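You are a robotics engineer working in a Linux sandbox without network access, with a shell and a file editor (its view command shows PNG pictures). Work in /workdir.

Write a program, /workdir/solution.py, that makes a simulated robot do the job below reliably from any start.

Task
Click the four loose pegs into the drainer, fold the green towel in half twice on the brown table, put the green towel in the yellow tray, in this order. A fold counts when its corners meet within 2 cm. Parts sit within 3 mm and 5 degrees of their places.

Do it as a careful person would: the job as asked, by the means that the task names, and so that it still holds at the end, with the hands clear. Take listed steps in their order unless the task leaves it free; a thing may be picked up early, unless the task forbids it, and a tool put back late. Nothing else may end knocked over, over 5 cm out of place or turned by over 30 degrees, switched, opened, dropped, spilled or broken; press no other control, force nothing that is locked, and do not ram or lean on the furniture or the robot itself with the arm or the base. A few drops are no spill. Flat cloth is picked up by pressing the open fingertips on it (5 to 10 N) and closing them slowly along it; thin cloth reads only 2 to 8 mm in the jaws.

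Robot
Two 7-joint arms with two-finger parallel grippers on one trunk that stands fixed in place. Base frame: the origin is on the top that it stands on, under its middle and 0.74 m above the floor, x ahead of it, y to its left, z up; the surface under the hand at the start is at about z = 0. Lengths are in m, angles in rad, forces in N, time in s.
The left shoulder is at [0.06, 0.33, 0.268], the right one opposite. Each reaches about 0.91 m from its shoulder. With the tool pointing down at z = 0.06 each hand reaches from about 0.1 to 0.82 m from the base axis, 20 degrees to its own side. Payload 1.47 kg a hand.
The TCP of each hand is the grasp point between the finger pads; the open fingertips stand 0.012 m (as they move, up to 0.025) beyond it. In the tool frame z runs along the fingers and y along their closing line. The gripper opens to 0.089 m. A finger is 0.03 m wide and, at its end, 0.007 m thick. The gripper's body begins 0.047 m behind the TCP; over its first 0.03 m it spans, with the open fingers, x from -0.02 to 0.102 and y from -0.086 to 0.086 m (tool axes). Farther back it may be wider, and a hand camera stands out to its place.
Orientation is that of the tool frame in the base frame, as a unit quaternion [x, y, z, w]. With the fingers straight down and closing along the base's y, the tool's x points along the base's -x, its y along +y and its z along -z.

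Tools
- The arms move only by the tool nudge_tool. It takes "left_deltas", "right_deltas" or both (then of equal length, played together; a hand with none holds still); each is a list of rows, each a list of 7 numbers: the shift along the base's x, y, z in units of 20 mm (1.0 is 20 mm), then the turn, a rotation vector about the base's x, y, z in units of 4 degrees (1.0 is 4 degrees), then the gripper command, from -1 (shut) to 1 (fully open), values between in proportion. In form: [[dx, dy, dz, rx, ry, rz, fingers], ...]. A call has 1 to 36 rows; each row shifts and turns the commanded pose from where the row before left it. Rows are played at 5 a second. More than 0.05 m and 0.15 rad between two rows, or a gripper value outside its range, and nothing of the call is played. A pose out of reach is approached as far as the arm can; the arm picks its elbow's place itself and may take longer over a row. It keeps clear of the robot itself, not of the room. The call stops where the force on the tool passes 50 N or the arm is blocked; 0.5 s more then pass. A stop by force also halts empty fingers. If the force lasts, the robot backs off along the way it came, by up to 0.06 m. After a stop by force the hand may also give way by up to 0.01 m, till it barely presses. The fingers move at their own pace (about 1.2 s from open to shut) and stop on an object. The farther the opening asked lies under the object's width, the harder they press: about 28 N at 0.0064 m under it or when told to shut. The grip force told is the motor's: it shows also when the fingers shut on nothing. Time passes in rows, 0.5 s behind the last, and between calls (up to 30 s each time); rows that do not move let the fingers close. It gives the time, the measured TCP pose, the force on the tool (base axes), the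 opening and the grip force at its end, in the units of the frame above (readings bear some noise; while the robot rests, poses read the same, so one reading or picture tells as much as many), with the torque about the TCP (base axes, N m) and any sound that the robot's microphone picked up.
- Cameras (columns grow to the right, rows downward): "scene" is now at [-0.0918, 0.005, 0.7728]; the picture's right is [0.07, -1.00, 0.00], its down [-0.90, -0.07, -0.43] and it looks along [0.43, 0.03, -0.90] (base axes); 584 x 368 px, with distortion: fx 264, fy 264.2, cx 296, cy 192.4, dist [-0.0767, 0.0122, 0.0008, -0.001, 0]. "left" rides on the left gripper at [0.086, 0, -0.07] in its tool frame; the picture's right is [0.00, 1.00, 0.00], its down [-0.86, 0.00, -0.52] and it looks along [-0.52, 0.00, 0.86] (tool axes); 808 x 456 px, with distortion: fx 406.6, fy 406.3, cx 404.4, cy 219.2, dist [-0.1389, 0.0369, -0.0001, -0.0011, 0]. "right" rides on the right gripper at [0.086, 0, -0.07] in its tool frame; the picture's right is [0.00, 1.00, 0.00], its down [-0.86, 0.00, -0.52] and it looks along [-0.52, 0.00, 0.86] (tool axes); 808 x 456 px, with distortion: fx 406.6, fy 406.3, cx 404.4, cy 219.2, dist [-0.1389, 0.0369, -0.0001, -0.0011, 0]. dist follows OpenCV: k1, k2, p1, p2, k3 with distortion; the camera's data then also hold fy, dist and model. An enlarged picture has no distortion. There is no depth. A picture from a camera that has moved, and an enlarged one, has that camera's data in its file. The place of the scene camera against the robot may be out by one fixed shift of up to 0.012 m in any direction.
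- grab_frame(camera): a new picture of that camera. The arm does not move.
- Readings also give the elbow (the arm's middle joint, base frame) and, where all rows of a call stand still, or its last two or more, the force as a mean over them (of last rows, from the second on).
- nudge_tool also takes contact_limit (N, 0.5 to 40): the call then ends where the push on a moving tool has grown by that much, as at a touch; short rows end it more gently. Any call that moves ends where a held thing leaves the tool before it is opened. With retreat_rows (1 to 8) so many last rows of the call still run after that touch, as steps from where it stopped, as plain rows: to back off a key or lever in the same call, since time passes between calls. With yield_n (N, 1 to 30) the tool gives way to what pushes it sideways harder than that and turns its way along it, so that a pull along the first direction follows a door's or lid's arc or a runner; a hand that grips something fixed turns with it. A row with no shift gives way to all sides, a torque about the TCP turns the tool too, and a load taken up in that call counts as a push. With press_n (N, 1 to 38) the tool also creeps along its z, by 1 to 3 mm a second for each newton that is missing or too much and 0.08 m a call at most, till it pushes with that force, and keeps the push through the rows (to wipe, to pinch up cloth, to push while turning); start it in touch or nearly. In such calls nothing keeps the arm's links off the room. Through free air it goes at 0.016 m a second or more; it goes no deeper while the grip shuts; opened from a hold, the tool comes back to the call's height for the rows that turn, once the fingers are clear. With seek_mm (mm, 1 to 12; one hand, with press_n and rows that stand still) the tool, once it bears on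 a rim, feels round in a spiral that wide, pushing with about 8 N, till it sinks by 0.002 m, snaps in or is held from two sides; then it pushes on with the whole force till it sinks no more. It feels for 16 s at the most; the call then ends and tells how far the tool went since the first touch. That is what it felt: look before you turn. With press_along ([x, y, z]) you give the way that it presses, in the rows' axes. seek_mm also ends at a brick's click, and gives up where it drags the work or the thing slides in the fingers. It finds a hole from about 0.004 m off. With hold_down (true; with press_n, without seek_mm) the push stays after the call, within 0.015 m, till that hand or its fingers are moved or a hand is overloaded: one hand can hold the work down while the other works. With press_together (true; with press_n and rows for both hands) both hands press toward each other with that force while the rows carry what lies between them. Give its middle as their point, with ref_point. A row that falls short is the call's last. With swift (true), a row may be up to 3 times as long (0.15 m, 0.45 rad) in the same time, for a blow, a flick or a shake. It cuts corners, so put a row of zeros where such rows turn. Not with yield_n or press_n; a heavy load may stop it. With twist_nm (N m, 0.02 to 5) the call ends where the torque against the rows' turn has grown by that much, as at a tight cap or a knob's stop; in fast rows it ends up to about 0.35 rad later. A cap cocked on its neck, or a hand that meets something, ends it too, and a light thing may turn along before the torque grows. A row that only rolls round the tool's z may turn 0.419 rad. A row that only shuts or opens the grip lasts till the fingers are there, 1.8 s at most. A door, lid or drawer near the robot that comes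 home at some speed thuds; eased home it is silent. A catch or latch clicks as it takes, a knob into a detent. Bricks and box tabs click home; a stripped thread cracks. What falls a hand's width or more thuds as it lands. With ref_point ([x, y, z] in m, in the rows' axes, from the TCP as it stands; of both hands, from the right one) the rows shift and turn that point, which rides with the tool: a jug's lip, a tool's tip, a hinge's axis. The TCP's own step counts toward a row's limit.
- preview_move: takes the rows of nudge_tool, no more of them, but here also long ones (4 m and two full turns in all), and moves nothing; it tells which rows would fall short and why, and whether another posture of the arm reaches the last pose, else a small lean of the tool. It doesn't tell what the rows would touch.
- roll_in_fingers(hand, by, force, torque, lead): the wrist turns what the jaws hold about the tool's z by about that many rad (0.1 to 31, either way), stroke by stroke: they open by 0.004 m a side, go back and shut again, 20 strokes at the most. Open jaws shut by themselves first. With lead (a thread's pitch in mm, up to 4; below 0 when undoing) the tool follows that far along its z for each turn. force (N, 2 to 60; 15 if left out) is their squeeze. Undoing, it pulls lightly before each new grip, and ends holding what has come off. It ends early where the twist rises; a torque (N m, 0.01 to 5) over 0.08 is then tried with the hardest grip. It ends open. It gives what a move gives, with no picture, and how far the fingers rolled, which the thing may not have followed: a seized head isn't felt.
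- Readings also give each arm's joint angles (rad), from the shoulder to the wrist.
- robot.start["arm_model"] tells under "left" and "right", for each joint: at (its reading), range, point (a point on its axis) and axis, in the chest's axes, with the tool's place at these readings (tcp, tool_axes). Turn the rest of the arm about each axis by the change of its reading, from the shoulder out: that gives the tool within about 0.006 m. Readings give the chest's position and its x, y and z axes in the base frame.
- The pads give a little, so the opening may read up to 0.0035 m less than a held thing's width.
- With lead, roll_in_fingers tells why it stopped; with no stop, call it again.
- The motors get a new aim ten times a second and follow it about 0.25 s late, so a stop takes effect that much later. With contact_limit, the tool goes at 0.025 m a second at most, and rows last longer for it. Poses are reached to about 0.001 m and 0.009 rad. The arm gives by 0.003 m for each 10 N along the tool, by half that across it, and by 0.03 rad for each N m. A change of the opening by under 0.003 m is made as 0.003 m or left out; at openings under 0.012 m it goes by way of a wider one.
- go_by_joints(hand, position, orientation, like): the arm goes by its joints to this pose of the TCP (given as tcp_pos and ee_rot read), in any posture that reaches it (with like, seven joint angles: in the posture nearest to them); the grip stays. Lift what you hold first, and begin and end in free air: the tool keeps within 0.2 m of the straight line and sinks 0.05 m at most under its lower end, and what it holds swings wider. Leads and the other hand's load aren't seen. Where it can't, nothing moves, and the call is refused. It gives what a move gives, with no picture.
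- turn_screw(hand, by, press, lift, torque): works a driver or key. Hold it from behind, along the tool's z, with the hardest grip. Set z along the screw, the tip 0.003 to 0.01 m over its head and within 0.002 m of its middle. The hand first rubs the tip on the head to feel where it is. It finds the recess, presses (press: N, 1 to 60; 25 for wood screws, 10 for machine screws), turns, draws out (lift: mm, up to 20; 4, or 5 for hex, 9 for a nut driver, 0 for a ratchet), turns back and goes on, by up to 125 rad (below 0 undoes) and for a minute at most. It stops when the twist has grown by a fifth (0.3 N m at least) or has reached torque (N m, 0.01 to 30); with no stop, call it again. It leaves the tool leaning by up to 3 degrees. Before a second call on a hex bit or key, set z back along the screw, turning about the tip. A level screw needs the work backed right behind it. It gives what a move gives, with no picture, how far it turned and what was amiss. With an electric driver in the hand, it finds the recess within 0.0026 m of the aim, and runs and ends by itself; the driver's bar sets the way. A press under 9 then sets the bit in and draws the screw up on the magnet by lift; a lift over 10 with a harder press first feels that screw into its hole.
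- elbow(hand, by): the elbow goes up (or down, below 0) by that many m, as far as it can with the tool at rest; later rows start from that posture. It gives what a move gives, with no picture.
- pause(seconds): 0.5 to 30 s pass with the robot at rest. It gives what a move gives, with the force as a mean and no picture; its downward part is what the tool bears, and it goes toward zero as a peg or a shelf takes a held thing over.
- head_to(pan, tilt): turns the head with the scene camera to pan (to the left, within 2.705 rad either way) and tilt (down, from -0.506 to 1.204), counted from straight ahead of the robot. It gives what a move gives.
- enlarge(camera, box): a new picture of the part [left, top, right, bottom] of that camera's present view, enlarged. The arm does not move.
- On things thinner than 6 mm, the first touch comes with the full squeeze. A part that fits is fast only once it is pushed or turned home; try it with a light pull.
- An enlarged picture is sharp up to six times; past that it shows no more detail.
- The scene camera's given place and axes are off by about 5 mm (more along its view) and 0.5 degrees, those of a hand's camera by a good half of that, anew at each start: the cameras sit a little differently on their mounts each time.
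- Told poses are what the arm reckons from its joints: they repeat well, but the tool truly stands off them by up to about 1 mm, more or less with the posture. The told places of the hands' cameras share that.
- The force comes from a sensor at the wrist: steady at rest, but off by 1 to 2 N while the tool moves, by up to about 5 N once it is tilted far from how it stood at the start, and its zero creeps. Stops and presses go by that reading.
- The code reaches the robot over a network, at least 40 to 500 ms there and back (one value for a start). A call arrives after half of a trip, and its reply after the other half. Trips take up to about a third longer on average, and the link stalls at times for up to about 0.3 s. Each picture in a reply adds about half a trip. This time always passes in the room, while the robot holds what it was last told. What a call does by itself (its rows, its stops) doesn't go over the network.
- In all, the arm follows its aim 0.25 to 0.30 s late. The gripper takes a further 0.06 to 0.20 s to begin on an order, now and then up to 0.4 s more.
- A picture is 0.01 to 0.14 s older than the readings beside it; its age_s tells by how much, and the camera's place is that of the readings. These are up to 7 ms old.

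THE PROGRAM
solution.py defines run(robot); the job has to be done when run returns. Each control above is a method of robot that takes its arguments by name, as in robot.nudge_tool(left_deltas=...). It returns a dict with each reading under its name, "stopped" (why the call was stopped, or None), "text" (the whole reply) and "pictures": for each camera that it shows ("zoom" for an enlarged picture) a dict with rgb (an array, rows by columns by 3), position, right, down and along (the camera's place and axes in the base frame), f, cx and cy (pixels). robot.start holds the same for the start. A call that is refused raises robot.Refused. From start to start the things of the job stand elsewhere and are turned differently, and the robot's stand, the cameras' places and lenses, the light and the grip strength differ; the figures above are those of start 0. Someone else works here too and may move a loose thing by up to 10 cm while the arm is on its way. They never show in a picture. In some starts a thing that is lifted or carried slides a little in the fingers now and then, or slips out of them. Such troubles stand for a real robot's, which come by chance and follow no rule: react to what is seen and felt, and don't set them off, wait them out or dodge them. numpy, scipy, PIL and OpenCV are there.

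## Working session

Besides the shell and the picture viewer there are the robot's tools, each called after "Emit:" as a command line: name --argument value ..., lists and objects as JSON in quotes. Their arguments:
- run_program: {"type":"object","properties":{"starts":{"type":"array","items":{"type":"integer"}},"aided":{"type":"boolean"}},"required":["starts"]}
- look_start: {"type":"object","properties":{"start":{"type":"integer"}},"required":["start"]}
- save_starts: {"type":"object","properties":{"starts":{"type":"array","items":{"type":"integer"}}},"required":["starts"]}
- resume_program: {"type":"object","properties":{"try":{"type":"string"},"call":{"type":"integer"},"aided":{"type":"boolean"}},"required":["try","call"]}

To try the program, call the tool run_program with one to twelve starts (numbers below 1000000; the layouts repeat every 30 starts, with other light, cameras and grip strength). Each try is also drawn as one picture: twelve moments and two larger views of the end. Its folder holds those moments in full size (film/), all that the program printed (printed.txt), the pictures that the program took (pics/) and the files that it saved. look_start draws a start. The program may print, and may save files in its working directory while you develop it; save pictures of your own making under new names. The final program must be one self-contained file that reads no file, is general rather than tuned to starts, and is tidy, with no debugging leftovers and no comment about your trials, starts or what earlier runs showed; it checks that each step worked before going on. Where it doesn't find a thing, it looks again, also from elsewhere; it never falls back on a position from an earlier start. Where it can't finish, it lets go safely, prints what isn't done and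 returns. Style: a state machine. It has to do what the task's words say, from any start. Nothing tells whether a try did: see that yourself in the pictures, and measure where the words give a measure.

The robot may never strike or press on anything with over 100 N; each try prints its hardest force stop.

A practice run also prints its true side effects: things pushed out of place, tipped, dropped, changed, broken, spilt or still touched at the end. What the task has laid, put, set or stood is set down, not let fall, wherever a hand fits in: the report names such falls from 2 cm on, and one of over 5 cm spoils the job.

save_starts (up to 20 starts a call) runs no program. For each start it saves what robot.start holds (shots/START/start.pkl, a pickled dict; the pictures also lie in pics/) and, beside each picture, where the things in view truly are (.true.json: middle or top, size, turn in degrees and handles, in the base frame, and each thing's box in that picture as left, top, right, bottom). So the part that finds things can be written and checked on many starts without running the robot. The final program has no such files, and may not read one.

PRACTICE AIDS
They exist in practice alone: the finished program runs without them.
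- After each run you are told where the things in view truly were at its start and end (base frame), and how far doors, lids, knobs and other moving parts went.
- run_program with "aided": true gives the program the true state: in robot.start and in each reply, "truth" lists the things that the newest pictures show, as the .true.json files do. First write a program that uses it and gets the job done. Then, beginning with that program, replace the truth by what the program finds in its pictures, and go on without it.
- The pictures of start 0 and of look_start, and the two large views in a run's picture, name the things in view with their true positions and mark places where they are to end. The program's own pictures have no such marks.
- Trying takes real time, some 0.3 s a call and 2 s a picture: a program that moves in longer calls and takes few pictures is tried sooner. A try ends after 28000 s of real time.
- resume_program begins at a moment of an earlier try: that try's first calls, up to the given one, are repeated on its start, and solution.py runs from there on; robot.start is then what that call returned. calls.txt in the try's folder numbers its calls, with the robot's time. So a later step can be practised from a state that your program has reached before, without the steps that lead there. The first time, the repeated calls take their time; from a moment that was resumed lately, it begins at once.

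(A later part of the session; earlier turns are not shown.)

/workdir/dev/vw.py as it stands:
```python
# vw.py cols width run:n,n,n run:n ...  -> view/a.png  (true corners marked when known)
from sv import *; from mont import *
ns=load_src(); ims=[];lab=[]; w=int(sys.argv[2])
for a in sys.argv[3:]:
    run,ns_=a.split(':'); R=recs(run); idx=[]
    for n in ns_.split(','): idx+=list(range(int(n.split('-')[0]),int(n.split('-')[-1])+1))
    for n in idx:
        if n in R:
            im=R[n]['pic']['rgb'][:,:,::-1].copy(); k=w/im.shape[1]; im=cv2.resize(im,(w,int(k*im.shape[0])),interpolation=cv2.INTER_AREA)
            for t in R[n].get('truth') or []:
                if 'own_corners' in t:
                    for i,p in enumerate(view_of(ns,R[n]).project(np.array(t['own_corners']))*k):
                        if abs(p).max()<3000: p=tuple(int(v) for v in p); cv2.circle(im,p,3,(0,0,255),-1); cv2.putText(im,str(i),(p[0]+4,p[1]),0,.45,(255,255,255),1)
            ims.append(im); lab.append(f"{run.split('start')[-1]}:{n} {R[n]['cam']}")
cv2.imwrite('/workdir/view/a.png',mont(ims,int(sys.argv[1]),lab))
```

Emit:
run_program --starts '[150,154,155,156,158,160,163,164,165,166,169,179]' --aided true

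```text
start 150: the program ran to its end; ended at 451 s after 228 calls; force stops 0; side effects: tea towel is still touched; picture: runs/050_start150/film.png
truly, at the start (base frame, m): drainer peg middle [0.432, -0.254, 0.061], turned 55.0 degrees; drainer peg middle [0.391, -0.226, 0.061], turned 55.0 degrees; drainer peg middle [0.461, -0.213, 0.061], turned 55.0 degrees; drainer peg middle [0.42, -0.185, 0.061], turned 55.0 degrees; green towel middle [0.278, -0.026, 0.02], its own corners [[0.373, -0.005, 0.001], [0.283, 0.02, 0.001], [0.146, -0.044, 0.001], [0.229, -0.017, 0.025]], 19% lying open; brown table top [0.165, 0.03, 0.0], turned -90.0 degrees; yellow tray top [0.305, 0.338, 0.004], turned -108.0 degrees; peg block middle [0.426, -0.22, 0.01], turned 55.0 degrees; glassware drainer middle [0.225, -0.255, 0.064], turned 90.0 degrees
truly, at the end (base frame, m): drainer peg middle [0.225, -0.284, 0.073], turned 60.0 degrees; drainer peg middle [0.28, -0.226, 0.073], turned 66.0 degrees; drainer peg middle [0.281, -0.284, 0.073], turned 53.0 degrees; drainer peg middle [0.225, -0.226, 0.073], turned 67.0 degrees; green towel middle [0.291, 0.059, 0.012], its own corners [[0.404, -0.075, 0.001], [0.272, -0.092, 0.001], [0.354, 0.175, 0.012], [0.264, 0.165, 0.008]], 40% lying open; brown table top [0.165, 0.03, 0.0], turned -90.0 degrees; yellow tray top [0.365, 0.431, 0.004], turned -180.0 degrees; glassware drainer middle [0.225, -0.255, 0.064], turned 90.0 degrees; peg block middle [0.426, -0.22, 0.01], turned 55.0 degrees; yellow tray middle [0.365, 0.431, 0.011], turned 0.0 degrees

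start 154: the program ran to its end; ended at 425 s after 214 calls; force stops 0; side effects: tea towel is still touched; picture: runs/050_start154/film.png
truly, at the start (base frame, m): drainer peg middle [0.025, 0.147, 0.061], turned -104.0 degrees; drainer peg middle [0.073, 0.134, 0.061], turned -104.0 degrees; drainer peg middle [0.013, 0.098, 0.061], turned -104.0 degrees; drainer peg middle [0.061, 0.086, 0.061], turned -104.0 degrees; green towel middle [0.142, -0.173, 0.021], its own corners [[0.047, -0.173, 0.001], [0.126, -0.221, 0.001], [0.262, -0.211, 0.001], [0.193, -0.211, 0.024]], 20% lying open; brown table top [0.285, -0.18, 0.0], turned 90.0 degrees; yellow tray top [0.294, -0.476, 0.004], turned 116.0 degrees; glassware drainer middle [0.225, 0.105, 0.064], turned -90.0 degrees; yellow tray middle [0.294, -0.476, 0.011], turned -64.0 degrees
truly, at the end (base frame, m): drainer peg middle [0.025, 0.147, 0.061], turned -104.0 degrees; drainer peg middle [0.073, 0.134, 0.061], turned -104.0 degrees; drainer peg middle [0.013, 0.098, 0.061], turned -104.0 degrees; drainer peg middle [0.061, 0.086, 0.061], turned -104.0 degrees; green towel middle [0.285, -0.208, 0.015], its own corners [[0.267, 0.007, 0.024], [0.448, -0.17, 0.009], [0.269, -0.391, 0.001], [0.278, -0.266, 0.001]], 44% lying open; brown table top [0.285, -0.18, 0.0], turned 90.0 degrees; yellow tray top [0.368, -0.559, 0.004], turned 180.0 degrees; glassware drainer middle [0.225, 0.105, 0.064], turned -90.0 degrees; yellow tray middle [0.368, -0.559, 0.011], turned 0.0 degrees; peg block middle [0.043, 0.116, 0.01], turned -104.0 degrees

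start 155: the program ran to its end; ended at 260 s after 123 calls; force stops 0; side effects: none; picture: runs/050_start155/film.png
truly, at the start (base frame, m): drainer peg middle [0.024, 0.204, 0.061], turned -99.0 degrees; drainer peg middle [0.073, 0.196, 0.061], turned -99.0 degrees; drainer peg middle [0.015, 0.155, 0.061], turned -99.0 degrees; drainer peg middle [0.065, 0.147, 0.061], turned -99.0 degrees; green towel middle [0.206, 0.015, 0.023], its own corners [[0.101, 0.026, 0.001], [0.182, -0.026, 0.001], [0.337, 0.004, 0.001], [0.233, -0.034, 0.02]], 20% lying open; brown table top [0.285, 0.02, 0.0], turned 90.0 degrees; yellow tray top [0.292, -0.316, 0.004], turned 80.0 degrees; glassware drainer middle [0.225, 0.305, 0.064], turned -90.0 degrees
truly, at the end (base frame, m): drainer peg middle [0.024, 0.204, 0.061], turned -99.0 degrees; drainer peg middle [0.073, 0.196, 0.061], turned -99.0 degrees; drainer peg middle [0.015, 0.155, 0.061], turned -99.0 degrees; drainer peg middle [0.065, 0.147, 0.061], turned -99.0 degrees; green towel middle [0.363, -0.065, 0.006], its own corners [[0.425, 0.124, 0.001], [0.429, 0.117, 0.009], [0.425, -0.238, 0.044], [0.422, -0.237, 0.03]], 51% lying open; brown table top [0.285, 0.02, 0.0], turned 90.0 degrees; yellow tray top [0.369, -0.359, 0.004], turned 0.0 degrees; yellow tray middle [0.369, -0.359, 0.011], turned -180.0 degrees; glassware drainer middle [0.225, 0.305, 0.064], turned -90.0 degrees

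start 156: the program ran to its end; ended at 433 s after 211 calls; force stops 0; side effects: tea towel is still touched; picture: runs/050_start156/film.png
truly, at the start (base frame, m): drainer peg middle [0.405, -0.026, 0.061], turned 102.0 degrees; drainer peg middle [0.356, -0.037, 0.061], turned 102.0 degrees; drainer peg middle [0.394, 0.023, 0.061], turned 102.0 degrees; drainer peg middle [0.345, 0.012, 0.061], turned 102.0 degrees; green towel middle [0.267, 0.178, 0.022], its own corners [[0.361, 0.233, 0.001], [0.278, 0.245, 0.001], [0.163, 0.209, 0.001], [0.224, 0.197, 0.033]], 21% lying open; brown table top [0.115, 0.18, 0.0], turned -90.0 degrees; peg block middle [0.375, -0.007, 0.01], turned 102.0 degrees; yellow tray middle [0.155, 0.533, 0.011], turned 81.0 degrees; glassware drainer middle [0.175, -0.105, 0.064], turned 90.0 degrees
truly, at the end (base frame, m): drainer peg middle [0.175, -0.076, 0.073], turned 127.0 degrees; drainer peg middle [0.175, -0.134, 0.073], turned 117.0 degrees; drainer peg middle [0.231, -0.134, 0.073], turned 93.0 degrees; drainer peg middle [0.231, -0.076, 0.073], turned 105.0 degrees; green towel middle [0.28, 0.252, 0.009], its own corners [[0.38, 0.358, 0.001], [0.239, 0.449, 0.001], [0.411, 0.149, 0.008], [0.237, 0.118, 0.027]], 48% lying open; brown table top [0.115, 0.18, 0.0], turned -90.0 degrees; peg block middle [0.375, -0.007, 0.01], turned 102.0 degrees; yellow tray middle [0.346, 0.635, 0.011], turned 0.0 degrees; glassware drainer middle [0.175, -0.105, 0.064], turned 90.0 degrees

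start 158: the program ran to its end; ended at 422 s after 219 calls; force stops 0; side effects: tea towel is still touched; picture: runs/050_start158/film.png
truly, at the start (base frame, m): drainer peg middle [0.408, -0.569, 0.061], turned 83.0 degrees; drainer peg middle [0.358, -0.562, 0.061], turned 83.0 degrees; drainer peg middle [0.414, -0.519, 0.061], turned 83.0 degrees; drainer peg middle [0.365, -0.513, 0.061], turned 83.0 degrees; green towel middle [0.254, -0.255, 0.021], its own corners [[0.357, -0.202, 0.001], [0.262, -0.198, 0.001], [0.147, -0.242, 0.001], [0.205, -0.242, 0.038]], 19% lying open; brown table top [0.115, -0.27, 0.0], turned -90.0 degrees; yellow tray top [0.248, 0.058, 0.004], turned -93.0 degrees; peg block middle [0.386, -0.541, 0.01], turned 83.0 degrees; yellow tray middle [0.248, 0.058, 0.011], turned 87.0 degrees
truly, at the end (base frame, m): drainer peg middle [0.231, -0.526, 0.073], turned 60.0 degrees; green towel middle [0.279, -0.104, 0.007], its own corners [[0.27, 0.072, 0.012], [0.238, 0.062, 0.017], [0.394, -0.261, 0.014], [0.28, -0.295, 0.002]], 47% lying open; brown table top [0.115, -0.27, 0.0], turned -90.0 degrees; yellow tray top [0.344, 0.249, 0.004], turned -180.0 degrees; yellow tray middle [0.344, 0.249, 0.011], turned 0.0 degrees; peg block middle [0.386, -0.541, 0.01], turned 83.0 degrees; glassware drainer middle [0.175, -0.555, 0.064], turned 90.0 degrees

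start 160: the program ran to its end; ended at 407 s after 208 calls; force stops 0; side effects: tea towel is still touched; picture: runs/050_start160/film.png
truly, at the start (base frame, m): drainer peg middle [0.381, 0.004, 0.061], turned 78.0 degrees; drainer peg middle [0.332, 0.015, 0.061], turned 78.0 degrees; drainer peg middle [0.391, 0.053, 0.061], turned 78.0 degrees; drainer peg middle [0.342, 0.064, 0.061], turned 78.0 degrees; green towel middle [0.169, 0.126, 0.025], its own corners [[0.271, 0.174, 0.001], [0.172, 0.179, 0.001], [0.052, 0.09, 0.001], [0.154, 0.174, 0.008]], 18% lying open; brown table top [0.115, 0.18, 0.0], turned -90.0 degrees; peg block middle [0.362, 0.034, 0.01], turned 78.0 degrees; yellow tray middle [0.212, 0.544, 0.011], turned 111.0 degrees; glassware drainer middle [0.175, -0.105, 0.064], turned 90.0 degrees
truly, at the end (base frame, m): drainer peg middle [0.231, -0.076, 0.073], turned 72.0 degrees; drainer peg middle [0.175, -0.076, 0.073], turned 81.0 degrees; drainer peg middle [0.231, -0.134, 0.073], turned 48.0 degrees; drainer peg middle [0.175, -0.134, 0.073], turned 46.0 degrees; green towel middle [0.375, 0.477, 0.024], its own corners [[0.35, 0.292, 0.005], [0.362, 0.385, 0.017], [0.313, 0.62, 0.081], [0.341, 0.408, 0.03]], 30% lying open; brown table top [0.115, 0.18, 0.0], turned -90.0 degrees; yellow tray top [0.346, 0.677, 0.004], turned 0.0 degrees; yellow tray middle [0.346, 0.677, 0.011], turned 180.0 degrees; glassware drainer middle [0.175, -0.105, 0.064], turned 90.0 degrees; peg block middle [0.362, 0.034, 0.01], turned 79.0 degrees

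start 163: the program ran to its end; ended at 437 s after 219 calls; force stops 0; side effects: none; picture: runs/050_start163/film.png
truly, at the start (base frame, m): drainer peg middle [0.007, 0.182, 0.061], turned -99.0 degrees; drainer peg middle [0.057, 0.174, 0.061], turned -99.0 degrees; drainer peg middle [-0.001, 0.132, 0.061], turned -99.0 degrees; drainer peg middle [0.048, 0.124, 0.061], turned -99.0 degrees; green towel middle [0.22, -0.077, 0.025], its own corners [[0.113, -0.133, 0.001], [0.209, -0.131, 0.001], [0.339, -0.073, 0.001], [0.244, -0.117, 0.02]], 19% lying open; brown table top [0.285, -0.08, 0.0], turned 90.0 degrees; yellow tray top [0.273, -0.448, 0.004], turned 80.0 degrees; glassware drainer middle [0.225, 0.205, 0.064], turned -90.0 degrees
truly, at the end (base frame, m): drainer peg middle [0.007, 0.182, 0.061], turned -99.0 degrees; drainer peg middle [0.057, 0.174, 0.061], turned -99.0 degrees; drainer peg middle [-0.001, 0.132, 0.061], turned -99.0 degrees; drainer peg middle [0.048, 0.124, 0.061], turned -99.0 degrees; green towel middle [0.396, -0.071, 0.012], its own corners [[0.36, -0.185, 0.004], [0.384, -0.199, 0.002], [0.3, 0.077, 0.001], [0.308, 0.029, 0.001]], 32% lying open; brown table top [0.285, -0.08, 0.0], turned 90.0 degrees; yellow tray top [0.37, -0.462, 0.004], turned 0.0 degrees; glassware drainer middle [0.225, 0.205, 0.064], turned -90.0 degrees; yellow tray middle [0.37, -0.462, 0.011], turned -180.0 degrees; peg block middle [0.028, 0.153, 0.01], turned -99.0 degrees

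start 164: the program ran to its end; ended at 424 s after 212 calls; force stops 0; side effects: tea towel is still touched; picture: runs/050_start164/film.png
truly, at the start (base frame, m): drainer peg middle [0.387, -0.091, 0.061], turned 64.0 degrees; drainer peg middle [0.342, -0.069, 0.061], turned 64.0 degrees; drainer peg middle [0.409, -0.046, 0.061], turned 64.0 degrees; drainer peg middle [0.364, -0.024, 0.061], turned 64.0 degrees; green towel middle [0.267, 0.146, 0.023], its own corners [[0.362, 0.146, 0.001], [0.285, 0.2, 0.001], [0.154, 0.177, 0.001], [0.224, 0.198, 0.013]], 20% lying open; brown table top [0.115, 0.18, 0.0], turned -90.0 degrees; peg block middle [0.376, -0.058, 0.01], turned 64.0 degrees; glassware drainer middle [0.175, -0.105, 0.064], turned 90.0 degrees; yellow tray middle [0.235, 0.528, 0.011], turned 99.0 degrees
truly, at the end (base frame, m): drainer peg middle [0.231, -0.134, 0.073], turned 76.0 degrees; drainer peg middle [0.175, -0.076, 0.073], turned 86.0 degrees; drainer peg middle [0.231, -0.076, 0.073], turned 79.0 degrees; drainer peg middle [0.175, -0.134, 0.073], turned 78.0 degrees; green towel middle [0.406, 0.096, 0.049], its own corners [[0.36, -0.026, 0.156], [0.325, 0.038, 0.001], [0.409, 0.205, 0.001], [0.431, 0.224, 0.003]], 26% lying open; brown table top [0.115, 0.18, 0.0], turned -90.0 degrees; yellow tray top [0.348, 0.592, 0.004], turned 0.0 degrees; peg block middle [0.376, -0.058, 0.01], turned 64.0 degrees; glassware drainer middle [0.175, -0.105, 0.064], turned 90.0 degrees; yellow tray middle [0.348, 0.592, 0.011], turned -180.0 degrees

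start 165: the program ran to its end; ended at 246 s after 118 calls; force stops 0; side effects: none; picture: runs/050_start165/film.png
truly, at the start (base frame, m): drainer peg middle [0.03, 0.146, 0.061], turned -92.0 degrees; drainer peg middle [0.08, 0.144, 0.061], turned -92.0 degrees; drainer peg middle [0.028, 0.096, 0.061], turned -92.0 degrees; drainer peg middle [0.078, 0.095, 0.061], turned -92.0 degrees; green towel middle [0.236, -0.116, 0.022], its own corners [[0.126, -0.159, 0.001], [0.215, -0.166, 0.001], [0.358, -0.126, 0.001], [0.257, -0.147, 0.037]], 19% lying open; glassware drainer middle [0.225, 0.105, 0.064], turned -90.0 degrees; yellow tray middle [0.291, -0.439, 0.011], turned -75.0 degrees
truly, at the end (base frame, m): drainer peg middle [0.03, 0.146, 0.061], turned -92.0 degrees; drainer peg middle [0.08, 0.144, 0.061], turned -92.0 degrees; drainer peg middle [0.028, 0.096, 0.061], turned -92.0 degrees; drainer peg middle [0.078, 0.095, 0.061], turned -92.0 degrees; green towel middle [0.362, -0.268, 0.006], its own corners [[0.422, -0.079, 0.004], [0.43, -0.088, 0.009], [0.423, -0.457, 0.028], [0.378, -0.407, 0.001]], 49% lying open; brown table top [0.285, -0.18, 0.0], turned 90.0 degrees; yellow tray top [0.366, -0.561, 0.004], turned 180.0 degrees; yellow tray middle [0.366, -0.561, 0.011], turned 0.0 degrees; glassware drainer middle [0.225, 0.105, 0.064], turned -90.0 degrees; peg block middle [0.054, 0.12, 0.01], turned -92.0 degrees

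start 166: the program ran to its end; ended at 263 s after 179 calls; force stops 0; side effects: none; picture: runs/050_start166/film.png
truly, at the start (base frame, m): drainer peg middle [0.46, -0.504, 0.061], turned 83.0 degrees; drainer peg middle [0.411, -0.498, 0.061], turned 83.0 degrees; drainer peg middle [0.467, -0.454, 0.061], turned 83.0 degrees; drainer peg middle [0.417, -0.448, 0.061], turned 83.0 degrees; green towel middle [0.313, -0.308, 0.022], its own corners [[0.411, -0.287, 0.001], [0.339, -0.25, 0.001], [0.203, -0.32, 0.001], [0.254, -0.272, 0.019]], 20% lying open; brown table top [0.165, -0.27, 0.0], turned -90.0 degrees; yellow tray top [0.316, 0.042, 0.004], turned -112.0 degrees; peg block middle [0.439, -0.476, 0.01], turned 83.0 degrees; yellow tray middle [0.316, 0.042, 0.011], turned 68.0 degrees
truly, at the end (base frame, m): drainer peg middle [0.281, -0.584, 0.073], turned 57.0 degrees; drainer peg middle [0.281, -0.526, 0.073], turned 66.0 degrees; drainer peg middle [0.225, -0.526, 0.073], turned 51.0 degrees; drainer peg middle [0.225, -0.584, 0.073], turned 45.0 degrees; green towel middle [0.337, -0.105, 0.003], its own corners [[0.45, -0.303, 0.001], [0.288, -0.266, 0.011], [0.275, 0.087, 0.006], [0.454, 0.072, 0.001]], 76% lying open; brown table top [0.165, -0.27, 0.0], turned -90.0 degrees; yellow tray top [0.368, 0.251, 0.004], turned 180.0 degrees; yellow tray middle [0.368, 0.251, 0.011], turned 0.0 degrees; peg block middle [0.439, -0.476, 0.01], turned 83.0 degrees; glassware drainer middle [0.225, -0.555, 0.064], turned 90.0 degrees

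start 169: the program ran to its end; ended at 434 s after 226 calls; force stops 0; side effects: tea towel is still touched; picture: runs/050_start169/film.png
truly, at the start (base frame, m): drainer peg middle [0.442, -0.469, 0.061], turned 74.0 degrees; drainer peg middle [0.394, -0.456, 0.061], turned 74.0 degrees; drainer peg middle [0.455, -0.421, 0.061], turned 74.0 degrees; drainer peg middle [0.407, -0.407, 0.061], turned 74.0 degrees; green towel middle [0.248, -0.207, 0.022], its own corners [[0.343, -0.173, 0.001], [0.254, -0.157, 0.001], [0.129, -0.213, 0.001], [0.191, -0.189, 0.025]], 18% lying open; brown table top [0.165, -0.12, 0.0], turned -90.0 degrees; yellow tray top [0.226, 0.123, 0.004], turned -80.0 degrees; peg block middle [0.424, -0.438, 0.01], turned 74.0 degrees; glassware drainer middle [0.225, -0.405, 0.064], turned 90.0 degrees; yellow tray middle [0.226, 0.123, 0.011], turned 100.0 degrees
truly, at the end (base frame, m): drainer peg middle [0.225, -0.434, 0.073], turned 74.0 degrees; drainer peg middle [0.281, -0.376, 0.073], turned 86.0 degrees; drainer peg middle [0.224, -0.376, 0.073], turned 58.0 degrees; drainer peg middle [0.281, -0.434, 0.073], turned 51.0 degrees; green towel middle [0.31, -0.009, 0.005], its own corners [[0.371, -0.211, 0.004], [0.245, -0.174, 0.018], [0.301, 0.184, 0.005], [0.428, 0.157, 0.001]], 68% lying open; brown table top [0.165, -0.12, 0.0], turned -90.0 degrees; yellow tray top [0.367, 0.36, 0.004], turned 0.0 degrees; yellow tray middle [0.367, 0.36, 0.011], turned -180.0 degrees; glassware drainer middle [0.225, -0.405, 0.064], turned 90.0 degrees; peg block middle [0.424, -0.438, 0.01], turned 74.0 degrees

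start 179: the program ran to its end; ended at 424 s after 215 calls; force stops 0; side effects: tea towel is still touched; picture: runs/050_start179/film.png
truly, at the start (base frame, m): drainer peg middle [0.014, 0.194, 0.061], turned -80.0 degrees; drainer peg middle [0.063, 0.202, 0.061], turned -80.0 degrees; drainer peg middle [0.022, 0.144, 0.061], turned -80.0 degrees; drainer peg middle [0.071, 0.153, 0.061], turned -80.0 degrees; green towel middle [0.221, -0.056, 0.023], its own corners [[0.114, -0.097, 0.001], [0.215, -0.111, 0.001], [0.351, -0.048, 0.001], [0.238, -0.097, 0.018]], 21% lying open; brown table top [0.285, -0.08, 0.0], turned 90.0 degrees; yellow tray top [0.288, -0.294, 0.004], turned 58.0 degrees; glassware drainer middle [0.225, 0.205, 0.064], turned -90.0 degrees; yellow tray middle [0.288, -0.294, 0.011], turned -122.0 degrees
truly, at the end (base frame, m): drainer peg middle [0.014, 0.194, 0.061], turned -80.0 degrees; drainer peg middle [0.063, 0.202, 0.061], turned -80.0 degrees; drainer peg middle [0.022, 0.144, 0.061], turned -80.0 degrees; drainer peg middle [0.071, 0.153, 0.061], turned -80.0 degrees; green towel middle [0.301, -0.121, 0.008], its own corners [[0.383, -0.238, 0.009], [0.279, -0.235, 0.001], [0.283, 0.062, 0.001], [0.437, 0.015, 0.001]], 43% lying open; brown table top [0.285, -0.08, 0.0], turned 90.0 degrees; yellow tray top [0.367, -0.454, 0.004], turned 0.0 degrees; yellow tray middle [0.367, -0.454, 0.011], turned -180.0 degrees; glassware drainer middle [0.225, 0.205, 0.064], turned -90.0 degrees; peg block middle [0.042, 0.173, 0.01], turned -80.0 degrees
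```

```bash
cd /workdir; cat > dev/sq.py <<'EOF'
# sq.py RUN: one line of states per try
import re,glob,sys
for f in sorted(glob.glob(f'/workdir/runs/{sys.argv[1]}*/log.txt')):
    out=[]; on=False
    for l in open(f):
        p=l.split()
        if len(p)<5: continue
        if p[3]=='state':
            on|=p[4] in('make_room','size_up','take_corner')
            if on: out.append(dict(make_room='room',size_up='SZ',take_corner='C',take_tail='T',open_up='O',take_ear='E').get(p[4],p[4])+(f'[{p[2]}]' if len(sys.argv)>2 else ''))
        elif p[3]=='SETBACK': out.append('!'+'_'.join(p[4:9])+'!')
        elif on and p[3]=='nipped': out.append('w'+'/'.join(f'{float(x)*1000:.1f}' for x in re.search(r' w \((.*?)\)',l)[1].split()))
        elif on and p[3]=='corner': out.append('h' if 'True)' in l else 'n' if 'False)' in l else 'none')
        elif on and p[3]=='stretch': out.append(f's{float(p[4])*1000:.0f}')
        elif 'Traceback' in l: out.append('CRASH')
    print(f.split('/')[-2][9:],' '.join(out))
EOF
python dev/sq.py 050 v
```

```text
150 room[v23] SZ[v25] C[v26] n w10.6 T[v28] n w1.5 O[v30] s354 !the_towel_slipped_out! put_down[v31] SZ[v31] C[v32] n w3.4 T[v34] h w3.0 O[v37] s333 SZ[v39] C[v40] n w3.0 T[v42] n w6.5 O[v44] s290 E[v46] n w0.0 n w7.6
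154 room[v5] SZ[v7] C[v8] n w3.6 T[v10] h w1.2 h h w2.4 O[v15] s318 E[v17] h T[v19] h w3.6 O[v21] s323 E[v23] h w2.4 O[v25] s309 E[v27] T[v28] n w2.4 O[v30] s342 E[v32] h w2.4 O[v34] s298 E[v36] h w2.4 O[v38] s398 E[v40] T[v41] n w2.9 O[v43] s352 E[v45] h T[v47] n w3.6 O[v49] s325
155 room[v5] SZ[v7] C[v8] n w2.4 T[v10] h w2.4 O[v12] s371 SZ[v14] w1.5/2.4 O[v18] s342 SZ[v20] w2.4/2.4 O[v24] s352 SZ[v26] w2.4/2.7 fold_once[v30] fold_twice[v32] !the_towel_did_not_fold!
156 room[v23] SZ[v25] C[v26] n w6.7 T[v28] h w2.4 O[v30] s362 SZ[v32] C[v36] none h w2.4 T[v39] !the_towel's_tail_could_not! put_down[v42] SZ[v42] C[v43] n w2.4 T[v45] n w4.0 O[v47] s347
158 room[v23] SZ[v25] C[v26] n w3.6 T[v28] h !the_towel's_tail_could_not! put_down[v32] SZ[v32] C[v33] h w2.8 T[v35] n w2.8 O[v37] s348 E[v39] h w2.4 O[v41] s370 E[v43] h w3.2 O[v45] s352 E[v47] h w2.4
160 room[v23] SZ[v25] C[v26] n w4.5 T[v28] !the_towel's_tail_could_not! put_down[v31] SZ[v31] C[v32] none n w6.3 T[v35] !the_towel's_tail_could_not! put_down[v38] SZ[v38] C[v39] n w3.3 T[v41] !the_towel's_tail_could_not! put_down[v44] SZ[v44] C[v45] n w2.4 T[v47] !the_towel's_tail_could_not!
163 room[v5] SZ[v7] C[v8] n w6.4 T[v10] n w2.4 O[v12] s360 E[v14] h w2.4 O[v16] s322 SZ[v18] C[v19] h w2.4 T[v21] n w2.8 O[v23] s392 E[v25] T[v26] n w2.4 O[v28] s376 E[v30] h w2.4 O[v32] s305 E[v34] h w2.4 O[v36] s400 E[v38] T[v39] n w2.0 O[v41] s394 E[v43] h w2.4 O[v45] s323 SZ[v47] w2.0/0.0 !the_towel's_edges_could_not! put_down[v52]
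164 room[v23] SZ[v25] C[v26] n !stopped_in_row_17_(left! put_down[v29] SZ[v29] C[v30] n n w2.6 T[v33] n w2.6 O[v35] s339 E[v37] h w2.6 O[v39] s310 E[v41] h w2.6 O[v43] s406 E[v45] T[v46] n w2.6
165 room[v5] SZ[v7] C[v8] n w2.9 T[v10] h w2.4 O[v12] s332 E[v14] h w2.4 O[v16] s354 SZ[v18] w2.4/2.4 O[v22] s353 SZ[v24] w2.4/2.4 fold_once[v28] fold_twice[v30] !the_towel_did_not_fold!
166 room[v23] SZ[v25] C[v26] n w4.3 T[v28] n w2.4 O[v31] s325 E[v33] h w2.4 O[v35] s316 SZ[v37] !stopped_in_row_11_(left! put_down[v38] SZ[v38] !stopped_in_row_3_(left! put_down[v39] SZ[v39] !stopped_in_row_3_(left! put_down[v40] SZ[v40] !stopped_in_row_3_(left!
169 room[v23] SZ[v25] C[v26] n w2.3 T[v28] h w2.3 O[v30] s369 E[v32] h w2.3 O[v34] s339 SZ[v36] C[v37] h w0.0 h w2.3 T[v40] h h w2.3 O[v44] s363 SZ[v46] w2.3/2.3
179 room[v5] SZ[v7] C[v8] n w4.1 T[v10] n w3.5 O[v12] s324 E[v14] h w2.4 O[v16] s325 SZ[v18] w0.0/2.4 !the_towel's_edges_could_not! put_down[v23] SZ[v23] C[v24] n w3.5 T[v26] h w3.2 O[v28] s383 E[v30] h w2.4 O[v32] s341 E[v34] h w2.4 O[v36] s400 E[v38] T[v39] n w2.4 O[v41] s351 E[v43] h w2.4 O[v45] s312 SZ[v47] C[v51] n w6.5
```

```bash
cd /workdir; grep -h "SETBACK\|unreach" runs/050*/log.txt | cut -c1-330; cd dev; python vw.py 6 290 050_start154:9,11,12,16-48
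```

```text
c143 t259 v30 SETBACK the towel slipped out
c160 t294 v35 unreachable right None t: 294.1
c122 t260 v33 SETBACK the towel did not fold as it should
c173 t338 v40 unreachable right None t: 338.4
c175 t341 v41 unreachable right None t: 341.0
c175 t341 v41 SETBACK the towel's tail could not be pinched
c132 t226 v29 unreachable left None t: 225.9
c138 t239 v31 SETBACK the towel's tail could not be pinched
c132 t232 v29 unreachable right None t: 232.5
c134 t235 v30 unreachable right None t: 234.8
c134 t235 v30 SETBACK the towel's tail could not be pinched
c157 t287 v36 unreachable right None t: 286.6
c159 t289 v37 unreachable right None t: 289.1
c159 t289 v37 SETBACK the towel's tail could not be pinched
c180 t342 v42 unreachable right None t: 342.3
c182 t345 v43 unreachable right None t: 344.7
c182 t345 v43 SETBACK the towel's tail could not be pinched
c205 t403 v48 unreachable right None t: 403.4
c207 t406 v49 unreachable right None t: 405.7
c207 t406 v49 SETBACK the towel's tail could not be pinched
c212 t419 v51 SETBACK the towel's edges could not be pinched
c126 t220 v28 SETBACK stopped in row 17 (left hand): the arm was blocked (upper arm on something outside); the commanded pose is now the measured one
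c117 t245 v31 SETBACK the towel did not fold as it should
c131 t187 v29 unreachable left None t: 186.6
c169 t257 v37 SETBACK stopped in row 11 (left hand): the arm was blocked; the commanded pose is now the measured one
c172 t259 v38 SETBACK stopped in row 3 (left hand): the arm was blocked (forearm on something outside); the commanded pose is now the measured one
c175 t261 v39 SETBACK stopped in row 3 (left hand): the arm was blocked (forearm on something outside); the commanded pose is now the measured one
c178 t263 v40 SETBACK stopped in row 3 (left hand): the arm was blocked (forearm on something outside); the commanded pose is now the measured one
c86 t165 v22 SETBACK the towel's edges could not be pinched
```

View /workdir/view/a.png

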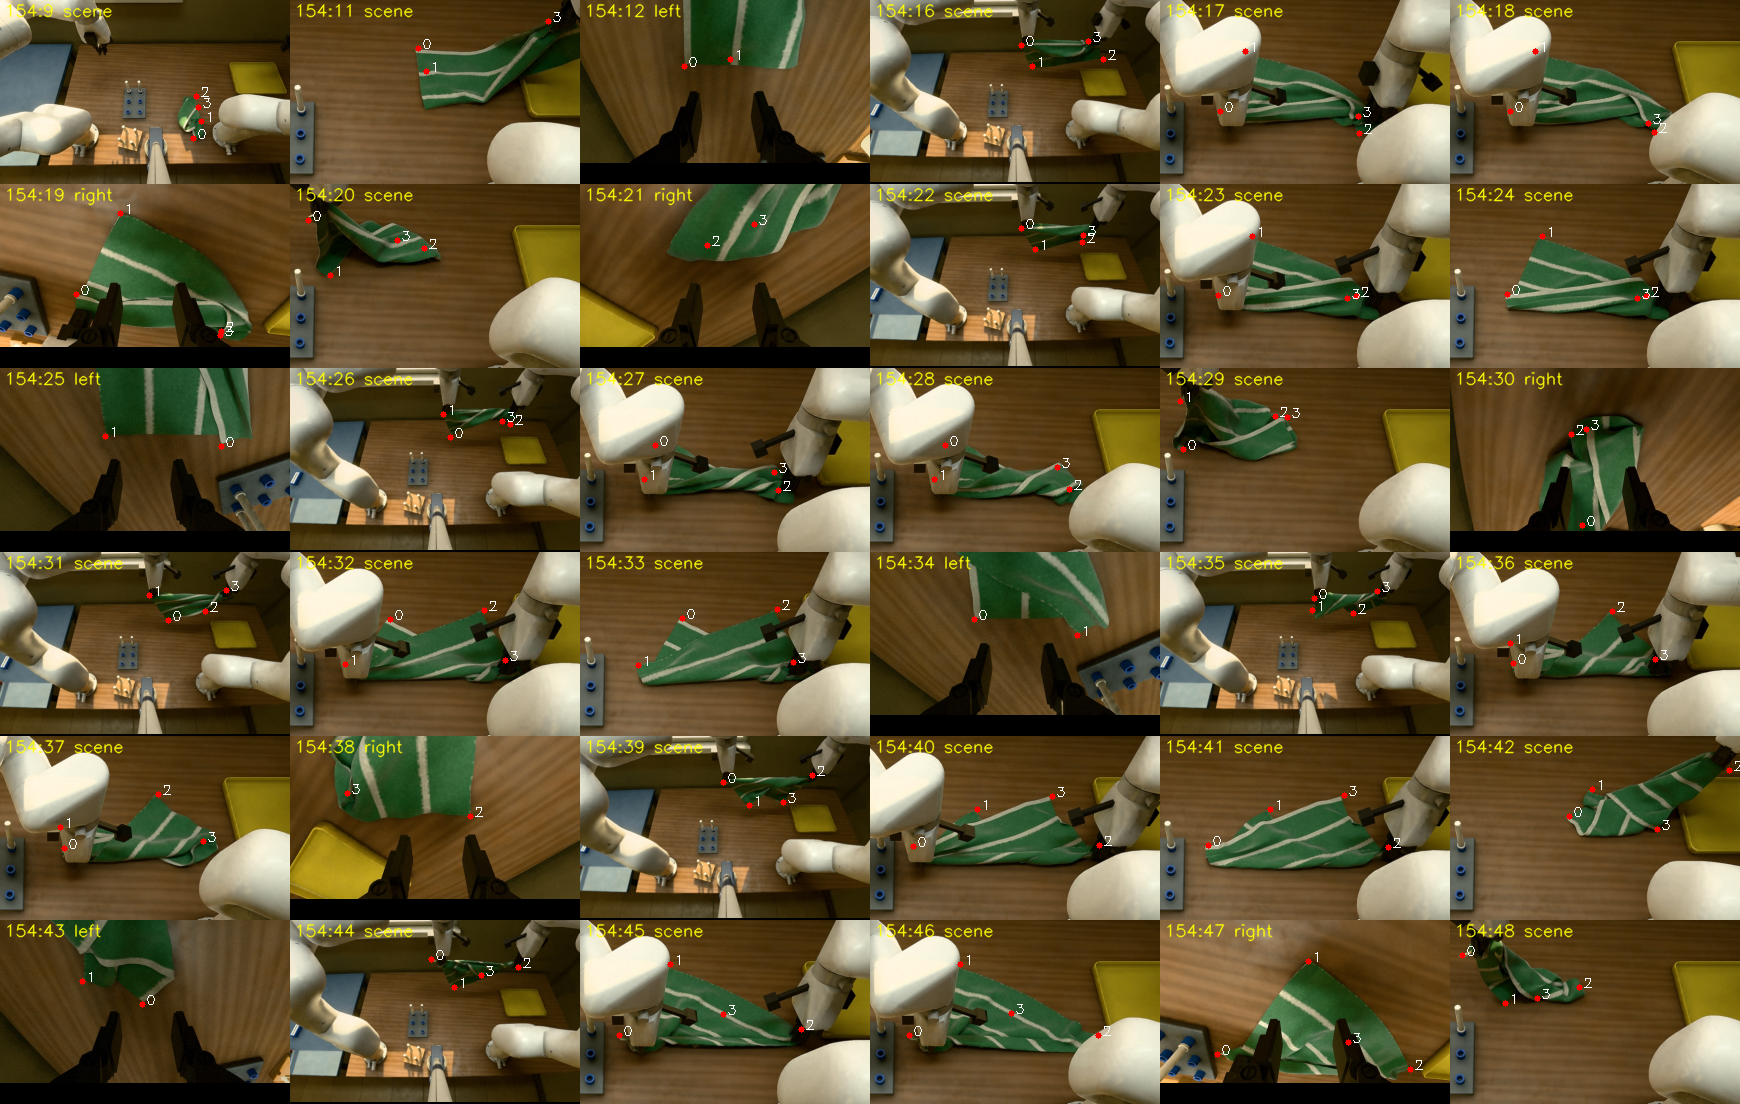

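```bash
cd /workdir/dev; python vw.py 6 290 050_start163:9,11-19,21-49 
```

```text
(no output)
```

View /workdir/view/a.png

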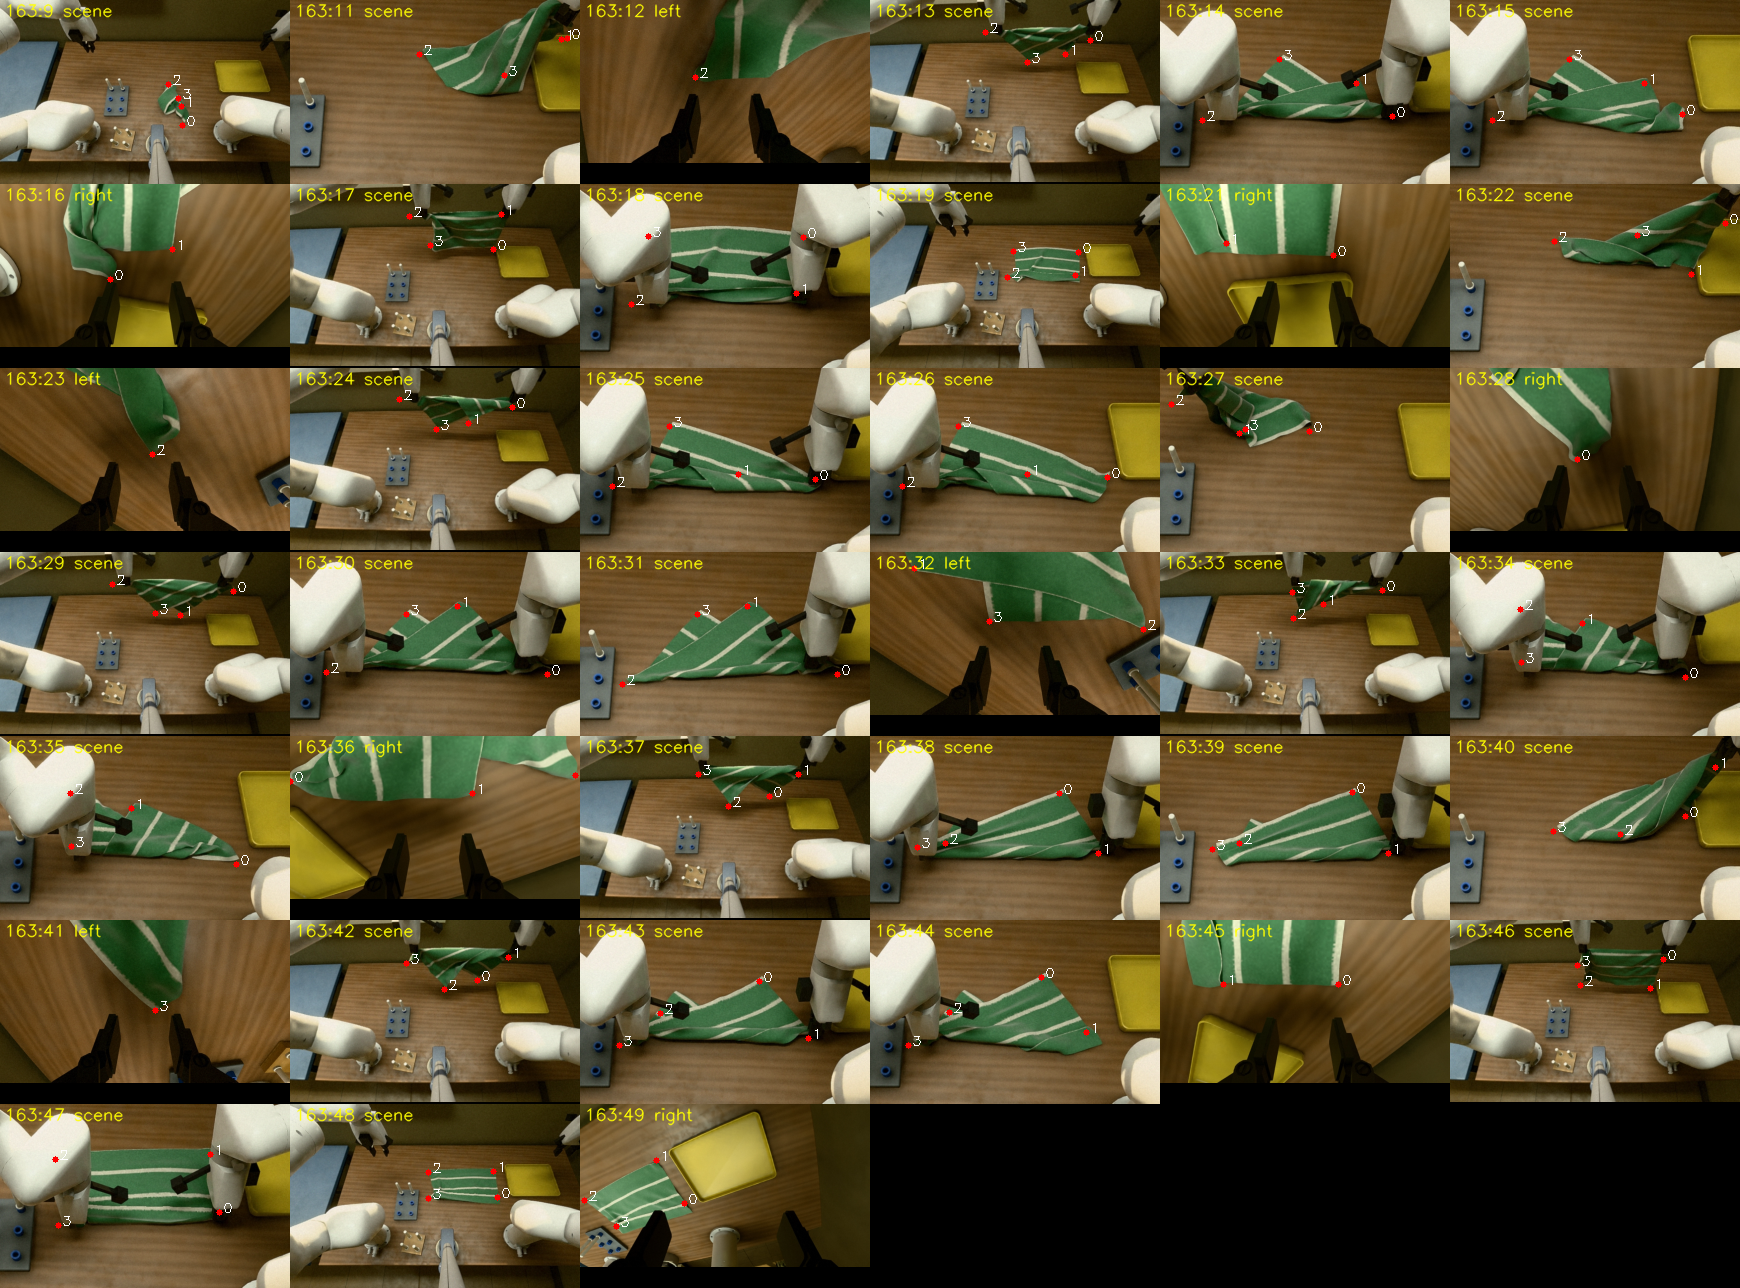

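```bash
cd /workdir/dev; python vw.py 6 290 050_start179:11-14,16-19,21,22 050_start158:28-31,36-48 050_start169:29-32,35-37 050_start150:29-30,38-40,45-47
```

```text
(no output)
```

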